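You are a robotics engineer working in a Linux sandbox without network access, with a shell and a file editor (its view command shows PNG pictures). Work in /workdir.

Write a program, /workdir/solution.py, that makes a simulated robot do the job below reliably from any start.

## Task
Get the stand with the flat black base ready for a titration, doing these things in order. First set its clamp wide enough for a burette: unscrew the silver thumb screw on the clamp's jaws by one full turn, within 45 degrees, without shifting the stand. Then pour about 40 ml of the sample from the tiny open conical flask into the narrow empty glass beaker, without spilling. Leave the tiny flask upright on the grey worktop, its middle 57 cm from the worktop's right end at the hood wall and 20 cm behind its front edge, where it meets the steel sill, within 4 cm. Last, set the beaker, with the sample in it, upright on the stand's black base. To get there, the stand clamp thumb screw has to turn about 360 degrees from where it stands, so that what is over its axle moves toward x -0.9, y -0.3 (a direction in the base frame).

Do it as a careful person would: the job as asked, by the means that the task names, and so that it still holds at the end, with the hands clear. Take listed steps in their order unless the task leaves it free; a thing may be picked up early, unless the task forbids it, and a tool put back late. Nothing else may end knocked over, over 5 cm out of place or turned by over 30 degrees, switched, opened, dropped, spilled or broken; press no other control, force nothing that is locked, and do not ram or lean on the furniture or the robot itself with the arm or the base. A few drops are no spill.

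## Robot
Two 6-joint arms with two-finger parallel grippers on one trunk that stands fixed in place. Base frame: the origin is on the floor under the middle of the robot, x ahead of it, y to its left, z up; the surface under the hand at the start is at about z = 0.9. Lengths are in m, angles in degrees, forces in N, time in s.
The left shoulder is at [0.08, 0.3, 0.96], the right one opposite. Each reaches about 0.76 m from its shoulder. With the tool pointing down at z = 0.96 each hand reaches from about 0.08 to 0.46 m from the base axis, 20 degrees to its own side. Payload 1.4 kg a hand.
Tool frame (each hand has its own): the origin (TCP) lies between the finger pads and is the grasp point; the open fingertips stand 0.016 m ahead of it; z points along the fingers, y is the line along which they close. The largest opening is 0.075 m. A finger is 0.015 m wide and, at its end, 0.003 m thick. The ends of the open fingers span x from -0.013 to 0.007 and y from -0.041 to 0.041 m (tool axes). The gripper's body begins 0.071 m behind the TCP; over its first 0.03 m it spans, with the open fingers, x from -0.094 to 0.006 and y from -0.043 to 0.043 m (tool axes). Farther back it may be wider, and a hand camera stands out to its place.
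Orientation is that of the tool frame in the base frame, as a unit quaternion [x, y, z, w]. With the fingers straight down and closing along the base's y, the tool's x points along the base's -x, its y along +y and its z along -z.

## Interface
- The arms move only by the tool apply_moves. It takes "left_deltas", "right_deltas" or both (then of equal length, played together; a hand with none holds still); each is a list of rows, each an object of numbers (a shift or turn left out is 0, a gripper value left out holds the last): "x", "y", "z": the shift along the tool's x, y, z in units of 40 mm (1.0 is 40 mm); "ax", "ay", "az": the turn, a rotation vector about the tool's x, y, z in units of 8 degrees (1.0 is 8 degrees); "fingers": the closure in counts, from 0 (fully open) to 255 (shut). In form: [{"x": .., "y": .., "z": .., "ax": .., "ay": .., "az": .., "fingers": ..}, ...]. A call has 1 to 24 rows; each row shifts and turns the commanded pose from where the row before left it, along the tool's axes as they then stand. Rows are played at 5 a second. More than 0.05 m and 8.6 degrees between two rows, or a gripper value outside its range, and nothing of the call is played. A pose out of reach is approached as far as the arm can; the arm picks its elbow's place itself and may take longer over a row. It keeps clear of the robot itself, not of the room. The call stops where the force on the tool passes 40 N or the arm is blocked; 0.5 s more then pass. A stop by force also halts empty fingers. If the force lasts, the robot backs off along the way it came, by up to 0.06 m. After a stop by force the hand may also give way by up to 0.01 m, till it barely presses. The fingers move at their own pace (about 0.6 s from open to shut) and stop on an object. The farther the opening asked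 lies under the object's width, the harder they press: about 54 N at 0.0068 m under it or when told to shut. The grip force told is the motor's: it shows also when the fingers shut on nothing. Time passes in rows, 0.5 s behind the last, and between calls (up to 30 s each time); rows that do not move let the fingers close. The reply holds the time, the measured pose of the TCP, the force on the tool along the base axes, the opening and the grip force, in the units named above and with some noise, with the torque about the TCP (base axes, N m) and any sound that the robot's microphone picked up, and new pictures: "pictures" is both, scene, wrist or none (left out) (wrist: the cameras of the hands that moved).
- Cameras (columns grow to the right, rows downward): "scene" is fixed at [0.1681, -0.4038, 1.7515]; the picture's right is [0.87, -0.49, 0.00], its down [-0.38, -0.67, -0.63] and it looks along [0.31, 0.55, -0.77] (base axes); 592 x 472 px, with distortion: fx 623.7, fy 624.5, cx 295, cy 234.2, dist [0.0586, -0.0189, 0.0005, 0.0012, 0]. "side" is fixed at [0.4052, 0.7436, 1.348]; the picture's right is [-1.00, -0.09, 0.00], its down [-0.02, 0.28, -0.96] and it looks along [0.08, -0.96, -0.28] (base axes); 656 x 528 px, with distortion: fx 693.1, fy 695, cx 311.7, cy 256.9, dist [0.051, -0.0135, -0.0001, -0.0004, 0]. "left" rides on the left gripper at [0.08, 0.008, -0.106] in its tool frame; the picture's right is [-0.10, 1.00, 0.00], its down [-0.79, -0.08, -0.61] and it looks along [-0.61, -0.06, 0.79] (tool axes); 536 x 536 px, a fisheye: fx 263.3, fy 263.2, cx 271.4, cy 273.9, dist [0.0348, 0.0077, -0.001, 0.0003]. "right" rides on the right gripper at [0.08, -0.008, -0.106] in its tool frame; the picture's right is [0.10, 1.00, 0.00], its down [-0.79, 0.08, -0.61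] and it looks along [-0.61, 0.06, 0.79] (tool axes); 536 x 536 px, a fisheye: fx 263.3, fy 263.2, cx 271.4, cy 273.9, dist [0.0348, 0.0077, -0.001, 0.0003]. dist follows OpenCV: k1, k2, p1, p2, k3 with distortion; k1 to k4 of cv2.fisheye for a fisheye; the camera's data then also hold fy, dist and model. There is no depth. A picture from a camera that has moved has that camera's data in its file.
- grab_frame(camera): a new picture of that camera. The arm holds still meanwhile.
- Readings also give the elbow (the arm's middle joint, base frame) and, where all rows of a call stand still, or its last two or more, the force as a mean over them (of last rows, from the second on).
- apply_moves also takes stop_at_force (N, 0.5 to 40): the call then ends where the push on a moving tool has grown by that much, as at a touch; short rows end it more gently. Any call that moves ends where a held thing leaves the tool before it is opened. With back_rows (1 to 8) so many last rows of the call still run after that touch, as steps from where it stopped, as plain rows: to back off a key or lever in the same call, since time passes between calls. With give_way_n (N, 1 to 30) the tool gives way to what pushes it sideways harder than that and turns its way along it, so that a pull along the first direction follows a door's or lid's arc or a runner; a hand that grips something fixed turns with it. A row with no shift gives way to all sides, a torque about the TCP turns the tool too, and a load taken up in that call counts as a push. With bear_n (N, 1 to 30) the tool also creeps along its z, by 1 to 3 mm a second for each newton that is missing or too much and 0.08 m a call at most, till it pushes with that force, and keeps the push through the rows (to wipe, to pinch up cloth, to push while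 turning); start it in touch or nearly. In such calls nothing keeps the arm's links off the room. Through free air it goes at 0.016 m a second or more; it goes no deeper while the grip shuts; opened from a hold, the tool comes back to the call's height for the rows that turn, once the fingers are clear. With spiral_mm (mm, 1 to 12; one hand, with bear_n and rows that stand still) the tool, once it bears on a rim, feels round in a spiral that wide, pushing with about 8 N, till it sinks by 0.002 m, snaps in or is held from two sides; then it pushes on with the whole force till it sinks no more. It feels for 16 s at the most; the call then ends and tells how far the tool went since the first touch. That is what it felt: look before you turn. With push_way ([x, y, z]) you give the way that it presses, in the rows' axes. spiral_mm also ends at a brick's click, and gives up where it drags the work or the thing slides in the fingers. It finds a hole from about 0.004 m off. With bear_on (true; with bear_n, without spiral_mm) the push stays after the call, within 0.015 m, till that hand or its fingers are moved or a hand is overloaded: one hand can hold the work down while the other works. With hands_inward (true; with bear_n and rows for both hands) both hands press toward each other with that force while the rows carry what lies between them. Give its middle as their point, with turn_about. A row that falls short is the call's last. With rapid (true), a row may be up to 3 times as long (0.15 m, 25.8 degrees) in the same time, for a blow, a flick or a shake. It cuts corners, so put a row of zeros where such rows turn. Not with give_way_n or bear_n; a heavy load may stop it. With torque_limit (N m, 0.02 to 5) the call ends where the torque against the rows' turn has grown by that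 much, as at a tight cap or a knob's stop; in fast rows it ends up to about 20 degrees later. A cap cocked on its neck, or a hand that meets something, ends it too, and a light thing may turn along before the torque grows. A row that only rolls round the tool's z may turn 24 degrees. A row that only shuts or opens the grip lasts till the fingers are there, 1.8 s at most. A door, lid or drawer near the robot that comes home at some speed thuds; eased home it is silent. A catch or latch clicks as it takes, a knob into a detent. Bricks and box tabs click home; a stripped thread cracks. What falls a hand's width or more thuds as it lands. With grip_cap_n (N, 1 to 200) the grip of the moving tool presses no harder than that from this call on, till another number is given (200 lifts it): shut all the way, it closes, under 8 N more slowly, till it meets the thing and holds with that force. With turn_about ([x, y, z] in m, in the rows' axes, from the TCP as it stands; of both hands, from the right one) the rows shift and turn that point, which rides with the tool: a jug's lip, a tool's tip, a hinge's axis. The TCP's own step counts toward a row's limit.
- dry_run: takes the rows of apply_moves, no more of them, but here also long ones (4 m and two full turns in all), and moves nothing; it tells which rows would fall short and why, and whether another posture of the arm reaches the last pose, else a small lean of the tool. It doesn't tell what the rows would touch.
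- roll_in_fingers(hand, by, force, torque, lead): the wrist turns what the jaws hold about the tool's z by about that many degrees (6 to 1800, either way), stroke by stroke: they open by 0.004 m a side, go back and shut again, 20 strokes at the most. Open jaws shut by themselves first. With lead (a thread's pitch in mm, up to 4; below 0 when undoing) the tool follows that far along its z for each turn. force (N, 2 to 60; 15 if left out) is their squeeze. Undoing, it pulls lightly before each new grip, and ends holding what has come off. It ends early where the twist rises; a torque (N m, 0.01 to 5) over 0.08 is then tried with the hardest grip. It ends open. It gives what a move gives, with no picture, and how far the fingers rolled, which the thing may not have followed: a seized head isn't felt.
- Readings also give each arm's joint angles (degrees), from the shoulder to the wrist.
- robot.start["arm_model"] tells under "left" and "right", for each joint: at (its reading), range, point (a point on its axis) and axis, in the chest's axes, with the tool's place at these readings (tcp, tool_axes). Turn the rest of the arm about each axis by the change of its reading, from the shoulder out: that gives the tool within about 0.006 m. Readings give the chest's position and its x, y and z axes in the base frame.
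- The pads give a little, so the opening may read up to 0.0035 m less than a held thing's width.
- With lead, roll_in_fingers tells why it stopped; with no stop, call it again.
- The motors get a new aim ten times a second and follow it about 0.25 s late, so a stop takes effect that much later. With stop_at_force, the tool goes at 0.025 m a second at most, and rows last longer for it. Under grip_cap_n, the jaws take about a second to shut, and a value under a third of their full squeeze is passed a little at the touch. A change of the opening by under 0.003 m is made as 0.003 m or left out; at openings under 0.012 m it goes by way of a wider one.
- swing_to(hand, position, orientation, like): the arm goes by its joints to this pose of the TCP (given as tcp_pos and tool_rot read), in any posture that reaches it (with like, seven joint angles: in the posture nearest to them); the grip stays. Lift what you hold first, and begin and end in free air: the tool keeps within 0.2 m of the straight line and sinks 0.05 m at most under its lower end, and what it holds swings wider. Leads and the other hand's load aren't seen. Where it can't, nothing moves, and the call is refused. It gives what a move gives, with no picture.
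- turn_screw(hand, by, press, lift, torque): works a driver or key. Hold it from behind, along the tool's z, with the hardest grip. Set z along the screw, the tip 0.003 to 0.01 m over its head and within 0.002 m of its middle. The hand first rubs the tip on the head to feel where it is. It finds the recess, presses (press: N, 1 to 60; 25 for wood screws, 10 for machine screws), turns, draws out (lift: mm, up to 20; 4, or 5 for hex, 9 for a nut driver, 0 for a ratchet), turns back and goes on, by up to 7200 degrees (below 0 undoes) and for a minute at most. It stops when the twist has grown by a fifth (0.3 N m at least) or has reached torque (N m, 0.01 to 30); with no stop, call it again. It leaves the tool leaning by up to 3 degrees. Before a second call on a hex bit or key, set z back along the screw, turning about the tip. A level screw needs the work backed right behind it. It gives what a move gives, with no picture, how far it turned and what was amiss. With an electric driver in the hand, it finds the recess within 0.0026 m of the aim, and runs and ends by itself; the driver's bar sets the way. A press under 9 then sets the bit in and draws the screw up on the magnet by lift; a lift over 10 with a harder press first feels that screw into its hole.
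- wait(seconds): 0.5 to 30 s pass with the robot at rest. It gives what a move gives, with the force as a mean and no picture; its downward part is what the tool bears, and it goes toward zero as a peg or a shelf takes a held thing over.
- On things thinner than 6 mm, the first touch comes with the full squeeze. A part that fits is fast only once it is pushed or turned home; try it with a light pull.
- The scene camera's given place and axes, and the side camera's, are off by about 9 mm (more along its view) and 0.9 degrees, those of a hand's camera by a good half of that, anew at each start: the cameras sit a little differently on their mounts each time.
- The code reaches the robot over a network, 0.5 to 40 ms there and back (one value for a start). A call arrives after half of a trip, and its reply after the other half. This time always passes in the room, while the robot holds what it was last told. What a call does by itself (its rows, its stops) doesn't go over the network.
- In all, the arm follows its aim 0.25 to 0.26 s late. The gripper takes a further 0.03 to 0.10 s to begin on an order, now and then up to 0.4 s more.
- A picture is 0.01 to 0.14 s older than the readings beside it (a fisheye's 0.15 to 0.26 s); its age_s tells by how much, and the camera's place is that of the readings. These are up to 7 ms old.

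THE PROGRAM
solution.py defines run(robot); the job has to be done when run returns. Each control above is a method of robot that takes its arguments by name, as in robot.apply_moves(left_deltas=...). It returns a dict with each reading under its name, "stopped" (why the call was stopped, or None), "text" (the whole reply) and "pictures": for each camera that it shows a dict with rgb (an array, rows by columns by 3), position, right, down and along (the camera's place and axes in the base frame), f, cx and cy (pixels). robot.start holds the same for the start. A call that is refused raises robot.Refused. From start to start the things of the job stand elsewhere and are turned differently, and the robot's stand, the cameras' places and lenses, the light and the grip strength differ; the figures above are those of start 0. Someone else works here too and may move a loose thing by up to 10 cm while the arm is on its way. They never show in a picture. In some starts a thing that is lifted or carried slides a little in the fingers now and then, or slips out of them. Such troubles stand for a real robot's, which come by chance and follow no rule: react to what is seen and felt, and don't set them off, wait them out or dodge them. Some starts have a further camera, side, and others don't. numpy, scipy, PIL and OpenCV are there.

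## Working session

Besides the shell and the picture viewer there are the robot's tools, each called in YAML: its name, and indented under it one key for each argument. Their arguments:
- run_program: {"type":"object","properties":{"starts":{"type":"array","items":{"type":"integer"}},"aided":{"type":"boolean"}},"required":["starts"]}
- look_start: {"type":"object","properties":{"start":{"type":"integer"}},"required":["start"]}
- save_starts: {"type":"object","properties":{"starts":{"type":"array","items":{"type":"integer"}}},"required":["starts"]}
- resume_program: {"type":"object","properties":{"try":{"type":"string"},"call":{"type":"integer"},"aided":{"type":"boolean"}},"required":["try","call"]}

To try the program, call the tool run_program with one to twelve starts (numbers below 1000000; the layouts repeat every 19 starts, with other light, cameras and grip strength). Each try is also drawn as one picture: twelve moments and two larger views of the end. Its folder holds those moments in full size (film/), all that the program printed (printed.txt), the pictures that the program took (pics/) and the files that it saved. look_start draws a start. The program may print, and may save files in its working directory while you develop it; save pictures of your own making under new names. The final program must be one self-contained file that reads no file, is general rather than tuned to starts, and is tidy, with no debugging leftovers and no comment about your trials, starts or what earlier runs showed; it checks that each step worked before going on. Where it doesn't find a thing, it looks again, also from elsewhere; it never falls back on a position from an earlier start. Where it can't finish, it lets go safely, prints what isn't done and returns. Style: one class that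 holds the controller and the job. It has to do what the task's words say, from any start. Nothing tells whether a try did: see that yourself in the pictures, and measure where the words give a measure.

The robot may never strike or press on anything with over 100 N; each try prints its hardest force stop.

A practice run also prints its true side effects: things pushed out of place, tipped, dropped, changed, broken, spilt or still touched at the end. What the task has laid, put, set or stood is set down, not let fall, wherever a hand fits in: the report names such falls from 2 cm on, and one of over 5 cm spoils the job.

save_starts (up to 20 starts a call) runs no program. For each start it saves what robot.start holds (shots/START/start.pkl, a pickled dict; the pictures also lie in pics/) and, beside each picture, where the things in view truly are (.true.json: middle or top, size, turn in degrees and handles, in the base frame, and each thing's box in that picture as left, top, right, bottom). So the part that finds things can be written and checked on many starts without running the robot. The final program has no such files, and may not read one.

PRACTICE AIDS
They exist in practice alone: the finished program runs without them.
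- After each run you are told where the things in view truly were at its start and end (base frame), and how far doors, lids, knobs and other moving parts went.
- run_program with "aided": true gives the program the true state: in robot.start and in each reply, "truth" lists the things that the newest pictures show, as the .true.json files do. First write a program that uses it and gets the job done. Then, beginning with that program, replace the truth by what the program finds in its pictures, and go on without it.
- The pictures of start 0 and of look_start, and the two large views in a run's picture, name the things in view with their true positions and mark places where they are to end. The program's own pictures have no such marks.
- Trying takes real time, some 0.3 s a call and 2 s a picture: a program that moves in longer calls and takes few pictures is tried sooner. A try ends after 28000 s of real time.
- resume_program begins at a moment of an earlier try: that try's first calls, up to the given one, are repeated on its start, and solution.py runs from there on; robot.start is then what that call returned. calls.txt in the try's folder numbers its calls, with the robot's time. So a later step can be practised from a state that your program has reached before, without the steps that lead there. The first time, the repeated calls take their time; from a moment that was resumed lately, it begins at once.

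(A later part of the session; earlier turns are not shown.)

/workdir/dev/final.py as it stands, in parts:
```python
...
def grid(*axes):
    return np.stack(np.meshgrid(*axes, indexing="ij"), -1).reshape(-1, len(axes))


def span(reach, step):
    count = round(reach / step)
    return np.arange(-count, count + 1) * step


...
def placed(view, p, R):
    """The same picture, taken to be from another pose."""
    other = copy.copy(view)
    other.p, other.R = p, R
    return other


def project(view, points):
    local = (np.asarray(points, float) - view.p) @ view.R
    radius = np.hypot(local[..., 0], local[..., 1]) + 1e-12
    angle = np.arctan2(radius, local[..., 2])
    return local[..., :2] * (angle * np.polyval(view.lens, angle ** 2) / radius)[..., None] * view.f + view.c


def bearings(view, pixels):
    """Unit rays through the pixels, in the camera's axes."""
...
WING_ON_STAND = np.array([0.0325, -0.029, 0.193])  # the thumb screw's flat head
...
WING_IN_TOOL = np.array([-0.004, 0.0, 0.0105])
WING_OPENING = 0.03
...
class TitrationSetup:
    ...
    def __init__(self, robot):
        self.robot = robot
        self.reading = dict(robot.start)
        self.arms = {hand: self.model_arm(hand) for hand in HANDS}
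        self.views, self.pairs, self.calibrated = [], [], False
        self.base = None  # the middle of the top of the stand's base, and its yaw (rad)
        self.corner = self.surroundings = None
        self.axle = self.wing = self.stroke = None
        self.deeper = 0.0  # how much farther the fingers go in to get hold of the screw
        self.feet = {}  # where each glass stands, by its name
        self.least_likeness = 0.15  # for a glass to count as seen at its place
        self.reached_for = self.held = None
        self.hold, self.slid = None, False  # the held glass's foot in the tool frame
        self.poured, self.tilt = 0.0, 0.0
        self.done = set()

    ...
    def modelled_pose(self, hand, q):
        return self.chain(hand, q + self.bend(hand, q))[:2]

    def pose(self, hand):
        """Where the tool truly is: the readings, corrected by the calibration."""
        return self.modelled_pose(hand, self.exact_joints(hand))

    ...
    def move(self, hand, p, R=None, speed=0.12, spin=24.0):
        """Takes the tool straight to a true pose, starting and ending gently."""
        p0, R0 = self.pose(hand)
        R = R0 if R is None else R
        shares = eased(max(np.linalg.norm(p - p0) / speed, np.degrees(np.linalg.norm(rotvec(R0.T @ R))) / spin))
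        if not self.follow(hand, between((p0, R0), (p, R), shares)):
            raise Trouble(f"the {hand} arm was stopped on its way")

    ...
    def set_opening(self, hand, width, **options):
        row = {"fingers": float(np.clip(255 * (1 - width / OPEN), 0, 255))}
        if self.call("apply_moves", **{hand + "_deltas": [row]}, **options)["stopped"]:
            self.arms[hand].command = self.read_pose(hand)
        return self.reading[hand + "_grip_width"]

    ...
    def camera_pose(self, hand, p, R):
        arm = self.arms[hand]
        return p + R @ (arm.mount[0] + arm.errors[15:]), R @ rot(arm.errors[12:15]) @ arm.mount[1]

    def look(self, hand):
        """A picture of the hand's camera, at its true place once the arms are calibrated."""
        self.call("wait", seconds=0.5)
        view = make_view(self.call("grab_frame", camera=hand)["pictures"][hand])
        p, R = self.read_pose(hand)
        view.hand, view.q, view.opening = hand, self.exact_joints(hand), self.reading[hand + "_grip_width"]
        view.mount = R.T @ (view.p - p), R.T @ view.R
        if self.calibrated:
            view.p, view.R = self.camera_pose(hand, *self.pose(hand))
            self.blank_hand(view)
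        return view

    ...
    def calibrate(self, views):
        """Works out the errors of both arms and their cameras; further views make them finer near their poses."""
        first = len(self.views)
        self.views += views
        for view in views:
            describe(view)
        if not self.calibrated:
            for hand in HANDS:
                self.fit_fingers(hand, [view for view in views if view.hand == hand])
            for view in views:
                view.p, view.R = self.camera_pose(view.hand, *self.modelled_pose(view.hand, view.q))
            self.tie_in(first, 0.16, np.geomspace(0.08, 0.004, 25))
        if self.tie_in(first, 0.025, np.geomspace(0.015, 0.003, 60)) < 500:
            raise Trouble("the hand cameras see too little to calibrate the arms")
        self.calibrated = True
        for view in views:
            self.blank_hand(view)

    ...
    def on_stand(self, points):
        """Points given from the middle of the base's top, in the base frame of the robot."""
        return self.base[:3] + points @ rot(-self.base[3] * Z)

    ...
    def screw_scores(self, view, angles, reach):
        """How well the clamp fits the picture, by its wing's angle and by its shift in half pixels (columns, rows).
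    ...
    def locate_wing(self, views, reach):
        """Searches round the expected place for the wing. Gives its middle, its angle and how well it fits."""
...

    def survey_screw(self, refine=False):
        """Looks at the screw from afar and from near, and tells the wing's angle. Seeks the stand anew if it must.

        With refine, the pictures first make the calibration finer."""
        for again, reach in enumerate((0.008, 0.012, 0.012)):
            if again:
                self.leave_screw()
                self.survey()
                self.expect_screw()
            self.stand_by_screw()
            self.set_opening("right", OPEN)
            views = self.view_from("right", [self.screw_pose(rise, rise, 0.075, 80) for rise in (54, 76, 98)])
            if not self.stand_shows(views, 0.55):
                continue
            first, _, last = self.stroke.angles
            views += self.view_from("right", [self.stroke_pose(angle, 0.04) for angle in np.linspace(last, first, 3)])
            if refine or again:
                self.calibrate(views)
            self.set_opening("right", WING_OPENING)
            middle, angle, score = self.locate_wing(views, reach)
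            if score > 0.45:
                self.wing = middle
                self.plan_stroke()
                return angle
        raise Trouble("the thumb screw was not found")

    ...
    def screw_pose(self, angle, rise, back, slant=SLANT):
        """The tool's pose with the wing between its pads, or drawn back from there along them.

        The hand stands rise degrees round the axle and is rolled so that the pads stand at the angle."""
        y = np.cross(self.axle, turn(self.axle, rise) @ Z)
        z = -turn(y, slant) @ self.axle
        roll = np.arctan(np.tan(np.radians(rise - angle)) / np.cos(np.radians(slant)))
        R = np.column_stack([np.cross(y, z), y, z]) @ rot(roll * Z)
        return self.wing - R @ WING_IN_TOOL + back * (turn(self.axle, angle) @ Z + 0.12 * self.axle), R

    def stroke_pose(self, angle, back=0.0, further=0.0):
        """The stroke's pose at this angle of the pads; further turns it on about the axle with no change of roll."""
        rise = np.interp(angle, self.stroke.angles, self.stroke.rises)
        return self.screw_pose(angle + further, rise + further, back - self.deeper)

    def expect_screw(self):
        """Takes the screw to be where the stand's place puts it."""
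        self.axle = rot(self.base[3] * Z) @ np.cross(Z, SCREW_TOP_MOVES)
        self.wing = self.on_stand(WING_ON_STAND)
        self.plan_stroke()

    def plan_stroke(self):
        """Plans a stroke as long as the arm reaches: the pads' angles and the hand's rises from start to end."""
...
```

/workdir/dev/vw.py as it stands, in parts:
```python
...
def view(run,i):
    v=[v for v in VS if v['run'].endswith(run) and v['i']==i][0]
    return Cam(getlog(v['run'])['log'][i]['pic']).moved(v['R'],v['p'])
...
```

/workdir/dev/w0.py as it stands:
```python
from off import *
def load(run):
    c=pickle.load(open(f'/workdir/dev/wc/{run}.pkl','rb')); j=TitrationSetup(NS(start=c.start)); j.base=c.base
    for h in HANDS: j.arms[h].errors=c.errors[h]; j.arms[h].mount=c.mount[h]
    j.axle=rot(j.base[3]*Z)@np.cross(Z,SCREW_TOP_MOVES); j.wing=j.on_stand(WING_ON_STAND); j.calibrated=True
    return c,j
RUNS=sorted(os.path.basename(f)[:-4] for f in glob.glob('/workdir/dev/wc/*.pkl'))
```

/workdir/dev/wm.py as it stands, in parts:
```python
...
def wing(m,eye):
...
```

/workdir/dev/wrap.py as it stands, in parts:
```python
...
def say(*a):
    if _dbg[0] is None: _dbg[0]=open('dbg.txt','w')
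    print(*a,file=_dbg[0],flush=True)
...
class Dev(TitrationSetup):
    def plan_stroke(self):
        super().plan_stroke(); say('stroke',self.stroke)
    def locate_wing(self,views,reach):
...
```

```bash
cd /workdir/dev; export OMP_NUM_THREADS=1; python3 - <<'EOF'
s=open('final.py').read()
def rep(a,b):
    global s
    assert s.count(a)==1,(s.count(a),a); s=s.replace(a,b)
rep('''        self.axle = self.wing = self.stroke = None
''','''        self.axle = self.wing = self.stroke = None
        self.strays = None  # rows of an angle of the pads and how far off the wing shows when they stand so
''')
rep('''    def look(self, hand):''','''    def modelled_eye(self, view):
        """The camera's pose for this picture by the arm's model alone."""
        return self.camera_pose(view.hand, *self.modelled_pose(view.hand, view.q))

    def look(self, hand):''')
rep("view.p, view.R = self.camera_pose(hand, *self.pose(hand))","view.p, view.R = self.modelled_eye(view)")
rep("view.p, view.R = self.camera_pose(view.hand, *self.modelled_pose(view.hand, view.q))","view.p, view.R = self.modelled_eye(view)")
rep('''    def survey_screw(self, refine=False):''','''    def stray(self, view, angle):
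        """How far beside its known place a picture that looks along the axle shows the wing."""
        shifts, eye = grid(span(7, 0.5), span(7, 0.5)), view.p - self.wing
        scores = self.screw_scores(view, [angle], 7).ravel() - 0.001 * (shifts ** 2).sum(1)
        ray = view.R @ bearings(view, project(view, self.wing) + shifts[scores.argmax()])
        return eye - ray * (eye @ self.axle) / (ray @ self.axle)

    def survey_screw(self, refine=False):''')
a=s.index("            first, _, last = self.stroke.angles"); b=s.index("                self.plan_stroke()\n                return angle")
s=s[:a]+'''            stations = np.linspace(self.stroke.angles[0], self.stroke.angles[-1], 3)
            for station in stations[::-1]:
                self.move("right", *self.stroke_pose(station, 0.04))
                views.insert(0, self.look("right"))
            self.set_opening("right", WING_OPENING)
            if refine or again:
                self.calibrate(views)
            views = [placed(view, *self.modelled_eye(view)) for view in views]
            middle, angle, score = self.locate_wing(views, reach)
            if score > 0.45:
                self.wing = middle
                self.strays = np.column_stack([stations, [self.stray(view, angle) for view in views[:3]]])
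'''+s[b:]
rep('''        return self.wing - R @ WING_IN_TOOL + back''','''        middle = self.wing + [np.interp(angle, self.strays[:, 0], column) for column in self.strays.T[1:]]
        return middle - R @ WING_IN_TOOL + back''')
rep('''        self.wing = self.on_stand(WING_ON_STAND)
''','''        self.wing, self.strays = self.on_stand(WING_ON_STAND), np.zeros((1, 4))
''')
open('final.py','w').write(s)
s=open('wrap.py').read()
rep("say('stroke',self.stroke)","say('stroke',self.stroke.angles,(self.strays[:,1:]*1000).round(1).tolist())")
open('wrap.py','w').write(s)
EOF
awk 'length>120' final.py
cat > t106.py <<'EOF'
from w0 import *
import sys
E=[]
for run in RUNS[int(sys.argv[1])::2]:
    c,j=load(run); A=np.column_stack([np.cross(j.axle,Z),Z])
    if c.groups[0][0].true is None: continue
    j.wing=j.locate_wing([placed(v,*v.model) for v in c.groups[0]],0.006)[0]; S=[]
    for g in c.groups:
        if len(g)==6 and S: break
        S.append(np.ravel([j.stray(placed(v,*v.model),160+g[-1].true)@A*1000 for v in g[-3:]]))
    S=np.array(S); m=np.median(S,0); E+=list((S-m).ravel()); print(run[-3:],len(S),m.round(1),np.abs(S-m).max().round(1))
print(np.std(E))
EOF
time (python3 t106.py 0 & python3 t106.py 1; wait)
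```

```text
221 5 [-1.2  0.  -0.2 -0.3 -0.9  0.4] 0.8
224 5 [-1.1  0.3 -0.6  0.6  0.4  0.8] 0.8
207 5 [-2.6 -0.6 -1.2  0.5  0.4  0.5] 0.8
219 2 [-1.7 -0.2 -1.1  0.4  0.3  0.5] 0.6
223 6 [-1.4 -0.2 -0.5  0.5 -0.2  0.8] 1.1
219 3 [-2.5  0.2 -0.4  0.6  1.8  0.7] 0.7
229 3 [-1.2  0.   0.3  0.8  0.2  0.8] 1.6
231 3 [-0.7  0.1 -0.6  0.2 -0.8 -0.2] 0.9
225 4 [-1.9 -0.5 -0.   0.4  1.   1.2] 1.0
232 3 [-0.9 -0.1 -0.3  0.3 -0.4  0.6] 0.6
234 3 [-0.9 -0.5 -0.9 -0.3 -0.4 -0.4] 1.3
0.3699250202599903
223 5 [-1.4 -0.1 -0.   0.3 -0.4  0.8] 1.6
225 2 [-4.  -0.4 -1.9 -0.   0.7  0.7] 0.6
211 5 [-0.7 -0.3  0.2  0.9 -0.6 -0.2] 1.8
220 5 [-0.6 -0.4 -0.4  0.8  0.2 -0.2] 1.4
225 3 [-3.2 -0.7 -0.9  0.5  1.   1.2] 1.5
225 4 [-2.2 -0.3 -0.4  0.6  1.3  1. ] 1.1
230 5 [-0.8 -0.1  0.8  0.9 -0.2  0.8] 1.3
232 3 [-0.9  0.3  0.3  0.  -0.5  0.4] 0.6
229 5 [-0.9  0.1  0.2  0.7  0.4  0.6] 1.7
233 4 [-1.4  0.1  0.   0.   0.4  0.4] 0.9
245 4 [-3.1 -0.3 -0.9  0.5  1.9  0.6] 1.1
0.4162704333621748
real	0m40.810s
user	1m18.341s
sys	0m1.507s
```

```bash
cd /workdir/dev; cat final.py wrap.py > ../solution.py; cat sum.py
```

```text
import sys
for f in sys.argv[1:]:
    out='== '+f.split('/')[-2]
    for l in open(f):
        t=l.split()
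        if t[0]=='INJ': out+='\n'+l.strip().replace('count error','err')
        elif t[0]=='STROKE': out+=f' | from {t[2]}'
        elif t[0]=='miss': out+=' m'+l.split(']')[0].split('miss ')[1].replace('  ',' ')+']' if max(abs(float(x)) for x in l.split(']')[0].split('[')[1].split())>3 else ''
        elif t[0]=='grip': out+=f' grip {float(t[1])*1000:.0f}/{float(t[2])*1000:.1f}'
        elif t[0]=='follow' and t[2]=='False': out+=' STOP:'+' '.join(t[9:13])
        elif t[0]=='gone': out+=' '+' '.join(t[1:])
        elif t[0]=='wing': out+=f' seen {t[1]} ({t[2]})'+(f' true {(160+float(t[t.index("true")+1])):.0f}' if t[t.index("true")+1]!='None' else '')
    print(out)
```

run_program:
  starts: [245,225,238,207]
  aided: true

```text
start 245: the program ran to its end; ended at 347 s after 197 calls; force stops 0; side effects: none; picture: runs/037_start245/film.png
truly, at the start (base frame, m): stand clamp thumb screw middle [0.557, -0.092, 1.11], turned to 0.0 degrees (shut 0.0, open 720.0); tiny conical flask middle [0.5, 0.162, 0.953], turned 173.0 degrees; narrow beaker middle [0.442, 0.062, 0.941], turned -109.0 degrees; hood worktop middle [0.725, 0.905, 0.885], turned -90.0 degrees; retort stand base top [0.517, -0.087, 0.919], turned -90.0 degrees; pliers middle [0.471, -0.341, 0.907], turned 173.0 degrees; spare hose middle [0.427, -0.26, 0.892]; pliers handle middle [0.457, -0.368, 0.907], turned to -0.0 degrees (shut 0.0, open 24.0); funnel adaptor middle [0.58, -0.329, 1.059], turned -90.0 degrees; filter flask middle [0.58, -0.321, 0.975], turned -90.0 degrees; funnel clamp middle [0.58, -0.366, 1.09], turned -90.0 degrees; white wipe middle [0.492, -0.436, 0.901], its own corners [[0.436, -0.409, 0.901], [0.439, -0.409, 0.902], [0.548, -0.412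, 0.902], [0.545, -0.412, 0.901]], 55% lying open; filter funnel middle [0.58, -0.322, 1.167], turned -62.0 degrees; pump plug middle [0.291, -0.505, 0.985], turned -117.0 degrees; heat knob middle [0.429, 0.335, 0.966], turned to 0.0 degrees (shut 0.0, open 270.0); spout cap middle [0.615, -0.414, 1.032], turned -172.0 degrees
truly, at the end (base frame, m): stand clamp thumb screw middle [0.557, -0.092, 1.11], turned to 360.3 degrees (shut 0.0, open 720.0); tiny conical flask middle [0.5, 0.162, 0.953], turned 173.0 degrees; narrow beaker middle [0.442, 0.062, 0.941], turned -109.0 degrees; hood worktop middle [0.725, 0.905, 0.885], turned -90.0 degrees; retort stand base top [0.517, -0.087, 0.919], turned -90.0 degrees; cold water valve middle [0.28, -0.501, 1.135], turned to 180.0 degrees (shut 0.0, open 180.0); air valve middle [0.28, -0.501, 1.209], turned to -0.0 degrees (shut 0.0, open 180.0); heat knob middle [0.429, 0.335, 0.966], turned to 0.0 degrees (shut 0.0, open 270.0); nitrogen valve middle [0.28, -0.501, 1.279], turned to -0.0 degrees (shut 0.0, open 180.0); pump plug middle [0.291, -0.505, 0.985], turned -117.0 degrees; stir knob middle [0.429, 0.24, 0.966], turned to 90.0 degrees (shut 0.0, open 270.0); spare hose middle [0.427, -0.26, 0.892]; pliers middle [0.471, -0.341, 0.907], turned 173.0 degrees; pliers handle middle [0.457, -0.368, 0.907], turned to -0.0 degrees (shut 0.0, open 24.0); large flask middle [0.548, 0.29, 1.101], turned -104.0 degrees; thermometer middle [0.548, 0.286, 1.166], turned -135.0 degrees
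truly, parts that move: stand clamp thumb screw turns from 0 (shut) to 720 (open) degrees: 0 at the start, 0 to 360.3 on the way, 360.3 at the end; pliers handle turns from 0 (shut) to 24 (open) degrees: -0 at the start, -0 to -0 on the way, -0 at the end; heat knob turns from 0 (shut) to 270 (open) degrees: 0 at the start, 0 to 0 on the way, 0 at the end; air valve turns from 0 (shut) to 180 (open) degrees: -0 at the start, -0 to -0 on the way, -0 at the end; stir knob turns from 0 (shut) to 270 (open) degrees: 90 at the start, 90 to 90 on the way, 90 at the end; cold water valve turns from 0 (shut) to 180 (open) degrees: 180 at the start, 180 to 180 on the way, 180 at the end; stand clamp jaw turns from 0 (shut) to 55 (open) degrees: 0.1 at the start, 0.1 to 0.1 on the way, 0.1 at the end; hotplate power switch turns from -11 (shut) to 11 (open) degrees: 11 at the start, 11 to 11 on the way, 11 at the end
Not done: pouring the sample, placing the flask, placing the beaker.

start 225: the program ran to its end; ended at 346 s after 195 calls; force stops 0; side effects: none; picture: runs/037_start225/film.png
truly, at the start (base frame, m): stand clamp thumb screw middle [0.607, -0.092, 1.11], turned to 0.0 degrees (shut 0.0, open 720.0); tiny conical flask middle [0.55, 0.151, 0.953], turned 49.0 degrees; narrow beaker middle [0.545, 0.05, 0.941], turned -84.0 degrees; hood worktop middle [0.775, 0.905, 0.885], turned -90.0 degrees; retort stand base top [0.567, -0.087, 0.919], turned -90.0 degrees; spare hose middle [0.477, -0.26, 0.892]; heat knob middle [0.479, 0.335, 0.966], turned to 0.0 degrees (shut 0.0, open 270.0); stir knob middle [0.479, 0.24, 0.966], turned to 90.0 degrees (shut 0.0, open 270.0); pliers middle [0.521, -0.341, 0.907], turned 173.0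 degrees; pliers handle middle [0.507, -0.368, 0.907], turned to -0.0 degrees (shut 0.0, open 24.0); hotplate power switch middle [0.549, 0.208, 0.929], turned to 11.0 degrees (shut -11.0, open 11.0); hotplate stirrer middle [0.563, 0.288, 1.15], turned -90.0 degrees; white wipe middle [0.542, -0.436, 0.901], its own corners [[0.486, -0.409, 0.901], [0.489, -0.409, 0.902], [0.598, -0.412, 0.902], [0.595, -0.412, 0.901]], 55% lying open; cold water valve middle [0.33, -0.501, 1.135], turned to 180.0 degrees (shut 0.0, open 180.0); filter flask middle [0.63, -0.321, 0.975], turned -90.0 degrees; vacuum hose middle [0.366, -0.581, 0.706]
truly, at the end (base frame, m): stand clamp thumb screw middle [0.607, -0.092, 1.11], turned to 354.9 degrees (shut 0.0, open 720.0); tiny conical flask middle [0.55, 0.151, 0.953], turned 49.0 degrees; narrow beaker middle [0.545, 0.05, 0.941], turned -84.0 degrees; hood worktop middle [0.775, 0.905, 0.885], turned -90.0 degrees; retort stand base top [0.567, -0.087, 0.919], turned -90.0 degrees; cold water valve middle [0.33, -0.501, 1.135], turned to 180.0 degrees (shut 0.0, open 180.0); air valve middle [0.33, -0.501, 1.209], turned to -0.0 degrees (shut 0.0, open 180.0); nitrogen valve middle [0.33, -0.501, 1.279], turned to -0.0 degrees (shut 0.0, open 180.0); pump plug middle [0.341, -0.505, 0.985], turned -117.0 degrees; heat knob middle [0.479, 0.335, 0.966], turned to 0.0 degrees (shut 0.0, open 270.0); stir knob middle [0.479, 0.24, 0.966], turned to 90.0 degrees (shut 0.0, open 270.0); spare hose middle [0.477, -0.26, 0.892]; pliers handle middle [0.507, -0.368, 0.907], turned to -0.0 degrees (shut 0.0, open 24.0); pliers middle [0.521, -0.341, 0.907], turned 173.0 degrees; large flask middle [0.598, 0.29, 1.101], turned -104.0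 degrees; thermometer middle [0.598, 0.286, 1.166], turned -135.0 degrees
truly, parts that move: stand clamp thumb screw turns from 0 (shut) to 720 (open) degrees: 0 at the start, 0 to 354.9 on the way, 354.9 at the end; heat knob turns from 0 (shut) to 270 (open) degrees: 0 at the start, 0 to 0 on the way, 0 at the end; stir knob turns from 0 (shut) to 270 (open) degrees: 90 at the start, 90 to 90 on the way, 90 at the end; pliers handle turns from 0 (shut) to 24 (open) degrees: -0 at the start, -0 to -0 on the way, -0 at the end; hotplate power switch turns from -11 (shut) to 11 (open) degrees: 11 at the start, 11 to 11 on the way, 11 at the end; cold water valve turns from 0 (shut) to 180 (open) degrees: 180 at the start, 180 to 180 on the way, 180 at the end; air valve turns from 0 (shut) to 180 (open) degrees: -0 at the start, -0 to -0 on the way, -0 at the end; nitrogen valve turns from 0 (shut) to 180 (open) degrees: -0 at the start, -0 to -0 on the way, -0 at the end
Not done: pouring the sample, placing the flask, placing the beaker.

start 238: the program ran to its end; ended at 404 s after 237 calls; force stops 0; side effects: none; picture: runs/037_start238/film.png
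truly, at the start (base frame, m): stand clamp thumb screw middle [0.607, -0.142, 1.11], turned to 0.0 degrees (shut 0.0, open 720.0); tiny conical flask middle [0.542, 0.096, 0.953], turned 89.0 degrees; narrow beaker middle [0.48, 0.0, 0.941], turned -90.0 degrees; hood worktop middle [0.775, 0.855, 0.885], turned -90.0 degrees; retort stand base top [0.567, -0.137, 0.919], turned -90.0 degrees; spare hose middle [0.477, -0.31, 0.892]; heat knob middle [0.479, 0.285, 0.966], turned to 0.0 degrees (shut 0.0, open 270.0); stir knob middle [0.479, 0.19, 0.966], turned to 90.0 degrees (shut 0.0, open 270.0); pliers middle [0.521, -0.391, 0.907], turned 173.0 degrees; pliers handle middle [0.507, -0.418, 0.907], turned to -0.0 degrees (shut 0.0, open 24.0); hotplate stirrer middle [0.563, 0.238, 1.15], turned -90.0 degrees; hotplate power switch middle [0.549, 0.158, 0.929], turned to 11.0 degrees (shut -11.0, open 11.0); white wipe middle [0.542, -0.486, 0.901], its own corners [[0.486, -0.459, 0.901], [0.489, -0.459, 0.902], [0.598, -0.462, 0.902], [0.595, -0.462, 0.901]], 55% lying open; filter flask middle [0.63, -0.371, 0.975], turned -90.0 degrees; retort stand middle [0.579, -0.115, 1.21], turned -90.0 degrees; large flask middle [0.598, 0.24, 1.101], turned -104.0 degrees
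truly, at the end (base frame, m): stand clamp thumb screw middle [0.607, -0.142, 1.11], turned to 354.5 degrees (shut 0.0, open 720.0); tiny conical flask middle [0.542, 0.096, 0.953], turned 89.0 degrees; narrow beaker middle [0.48, 0.0, 0.941], turned -90.0 degrees; hood worktop middle [0.775, 0.855, 0.885], turned -90.0 degrees; retort stand base top [0.567, -0.137, 0.919], turned -90.0 degrees; cold water valve middle [0.33, -0.551, 1.135], turned to 180.0 degrees (shut 0.0, open 180.0); heat knob middle [0.479, 0.285, 0.966], turned to 0.0 degrees (shut 0.0, open 270.0); air valve middle [0.33, -0.551, 1.209], turned to -0.0 degrees (shut 0.0, open 180.0); stir knob middle [0.479, 0.19, 0.966], turned to 90.0 degrees (shut 0.0, open 270.0); nitrogen valve middle [0.33, -0.551, 1.279], turned to -0.0 degrees (shut 0.0, open 180.0); pump plug middle [0.341, -0.555, 0.985], turned -117.0 degrees; spare hose middle [0.477, -0.31, 0.892]; pliers middle [0.521, -0.391, 0.907], turned 173.0 degrees; pliers handle middle [0.507, -0.418, 0.907], turned to -0.0 degrees (shut 0.0, open 24.0); large flask middle [0.598, 0.24, 1.101], turned -104.0 degrees; thermometer middle [0.598, 0.236, 1.166], turned -135.0 degrees
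truly, parts that move: stand clamp thumb screw turns from 0 (shut) to 720 (open) degrees: 0 at the start, 0 to 354.5 on the way, 354.5 at the end; heat knob turns from 0 (shut) to 270 (open) degrees: 0 at the start, 0 to 0 on the way, 0 at the end; stir knob turns from 0 (shut) to 270 (open) degrees: 90 at the start, 90 to 90 on the way, 90 at the end; pliers handle turns from 0 (shut) to 24 (open) degrees: -0 at the start, -0 to -0 on the way, -0 at the end; hotplate power switch turns from -11 (shut) to 11 (open) degrees: 11 at the start, 11 to 11 on the way, 11 at the end; cold water valve turns from 0 (shut) to 180 (open) degrees: 180 at the start, 180 to 180 on the way, 180 at the end; air valve turns from 0 (shut) to 180 (open) degrees: -0 at the start, -0 to -0 on the way, -0 at the end; nitrogen valve turns from 0 (shut) to 180 (open) degrees: -0 at the start, -0 to -0 on the way, -0 at the end
Not done: pouring the sample, placing the flask, placing the beaker.

start 207: the program ran to its end; ended at 339 s after 195 calls; force stops 0; side effects: none; picture: runs/037_start207/film.png
truly, at the start (base frame, m): stand clamp thumb screw middle [0.557, -0.092, 1.11], turned to 0.0 degrees (shut 0.0, open 720.0); tiny conical flask middle [0.5, 0.162, 0.953], turned 173.0 degrees; narrow beaker middle [0.442, 0.062, 0.941], turned -109.0 degrees; hood worktop middle [0.725, 0.905, 0.885], turned -90.0 degrees; retort stand base top [0.517, -0.087, 0.919], turned -90.0 degrees; pliers middle [0.471, -0.341, 0.907], turned 173.0 degrees; spare hose middle [0.427, -0.26, 0.892]; pliers handle middle [0.457, -0.368, 0.907], turned to -0.0 degrees (shut 0.0, open 24.0); funnel adaptor middle [0.58, -0.329, 1.059], turned -90.0 degrees; filter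 flask middle [0.58, -0.321, 0.975], turned -90.0 degrees; funnel clamp middle [0.58, -0.366, 1.09], turned -90.0 degrees; white wipe middle [0.492, -0.436, 0.901], its own corners [[0.436, -0.409, 0.901], [0.439, -0.409, 0.902], [0.548, -0.412, 0.902], [0.545, -0.412, 0.901]], 55% lying open; filter cake middle [0.58, -0.322, 1.146], turned -47.0 degrees; filter funnel middle [0.58, -0.322, 1.167], turned -62.0 degrees; pump plug middle [0.291, -0.505, 0.985], turned -117.0 degrees; spout cap middle [0.615, -0.414, 1.032], turned -172.0 degrees
truly, at the end (base frame, m): stand clamp thumb screw middle [0.557, -0.092, 1.11], turned to 361.7 degrees (shut 0.0, open 720.0); tiny conical flask middle [0.5, 0.162, 0.953], turned 173.0 degrees; narrow beaker middle [0.442, 0.062, 0.941], turned -109.0 degrees; hood worktop middle [0.725, 0.905, 0.885], turned -90.0 degrees; retort stand base top [0.517, -0.087, 0.919], turned -90.0 degrees; cold water valve middle [0.28, -0.501, 1.135], turned to 180.0 degrees (shut 0.0, open 180.0); air valve middle [0.28, -0.501, 1.209], turned to -0.0 degrees (shut 0.0, open 180.0); heat knob middle [0.429, 0.335, 0.966], turned to 0.0 degrees (shut 0.0, open 270.0); stir knob middle [0.429, 0.24, 0.966], turned to 90.0 degrees (shut 0.0, open 270.0); nitrogen valve middle [0.28, -0.501, 1.279], turned to -0.0 degrees (shut 0.0, open 180.0); pump plug middle [0.291, -0.505, 0.985], turned -117.0 degrees; spare hose middle [0.427, -0.26, 0.892]; pliers middle [0.471, -0.341, 0.907], turned 173.0 degrees; pliers handle middle [0.457, -0.368, 0.907], turned to -0.0 degrees (shut 0.0, open 24.0); large flask middle [0.548, 0.29, 1.101], turned -104.0 degrees; thermometer middle [0.548, 0.286, 1.166], turned -135.0 degrees
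truly, parts that move: stand clamp thumb screw turns from 0 (shut) to 720 (open) degrees: 0 at the start, 0 to 361.7 on the way, 361.7 at the end; pliers handle turns from 0 (shut) to 24 (open) degrees: -0 at the start, -0 to -0 on the way, -0 at the end; cold water valve turns from 0 (shut) to 180 (open) degrees: 180 at the start, 180 to 180 on the way, 180 at the end; air valve turns from 0 (shut) to 180 (open) degrees: -0 at the start, -0 to -0 on the way, -0 at the end; heat knob turns from 0 (shut) to 270 (open) degrees: 0 at the start, 0 to 0 on the way, 0 at the end; stir knob turns from 0 (shut) to 270 (open) degrees: 90 at the start, 90 to 90 on the way, 90 at the end; stand clamp jaw turns from 0 (shut) to 55 (open) degrees: 0.1 at the start, 0.1 to 0.1 on the way, 0.1 at the end; hotplate power switch turns from -11 (shut) to 11 (open) degrees: 11 at the start, 11 to 11 on the way, 11 at the end
Not done: pouring the sample, placing the flask, placing the beaker.
```

```bash
cd /workdir/dev; cp final.py ../solution.py; R=$(ls -d ../runs/*_start207 | tail -1 | sed 's/_start207//'); echo $R; python3 sum.py ${R}_start*/dbg.txt | cut -c1-220
```

```text
../runs/037
== 037_start207 seen 160 (0.56) true 160 | from 160 grip 0/4.3 [ 61. 141.7] seen 120 (0.56) true 301 | from 300 grip 18/21.5 [ 6. 52.7] seen 170 (0.55) true 348 | from 350 grip 0/5.7 [ 51. 131.7] seen 115 (0.57) true 481
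== 037_start225 seen 160 (0.56) true 160 | from 160 grip 0/6.5 [ 61. 142.] seen 120 (0.57) true 302 | from 300 grip 18/21.8 [ 6. 44.7] seen 165 (0.53) true 345 | from 345 grip 0/6.8 [ 56. 136.7] seen 120 (0.57) true 481 
== 037_start238 seen 160 (0.56) true 160 | from 160 grip 0/4.6 [ 61. 141.7] seen 120 (0.58) true 301 | from 300 grip 18/21.6 [ 6. 46.7] seen 160 (0.57) true 343 | from 340 grip 0/5.1 [ 61. 142.] seen 120 (0.58) true 481 
== 037_start245 seen 160 (0.53) true 160 | from 160 grip 0/4.1 [ 61. 142.] seen 120 (0.53) true 301 | from 300 grip 18/21.6 [ 6. 52.7] seen 170 (0.52) true 348 | from 350 grip 0/4.1 [ 51. 131.7] seen 115 (0.53) true 480 
```

```bash
cd /workdir; cmp dev/final.py solution.py && echo same; awk 'length>120' solution.py | wc -l; wc -l solution.py; python3 dev/sum.py runs/037_start238/dbg.txt; cat runs/034_start247/printed.txt | tail -20
```

```text
same
0
1307 solution.py
== 037_start238 seen 160 (0.56) true 160 | from 160 grip 0/4.6 [ 61. 141.7] seen 120 (0.58) true 301 | from 300 grip 18/21.6 [ 6. 46.7] seen 160 (0.57) true 343 | from 340 grip 0/5.1 [ 61. 142.] seen 120 (0.58) true 481 | from 480 grip 18/18.4 [0. 6.] seen 120 (0.59) true 480 | from 480 grip 18/21.4 [ 6. 40.] seen 155 (0.59) true 514
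Beginning the step anew, since the flask is not between the fingers.
Done; the beaker shows about 43 ml.
```

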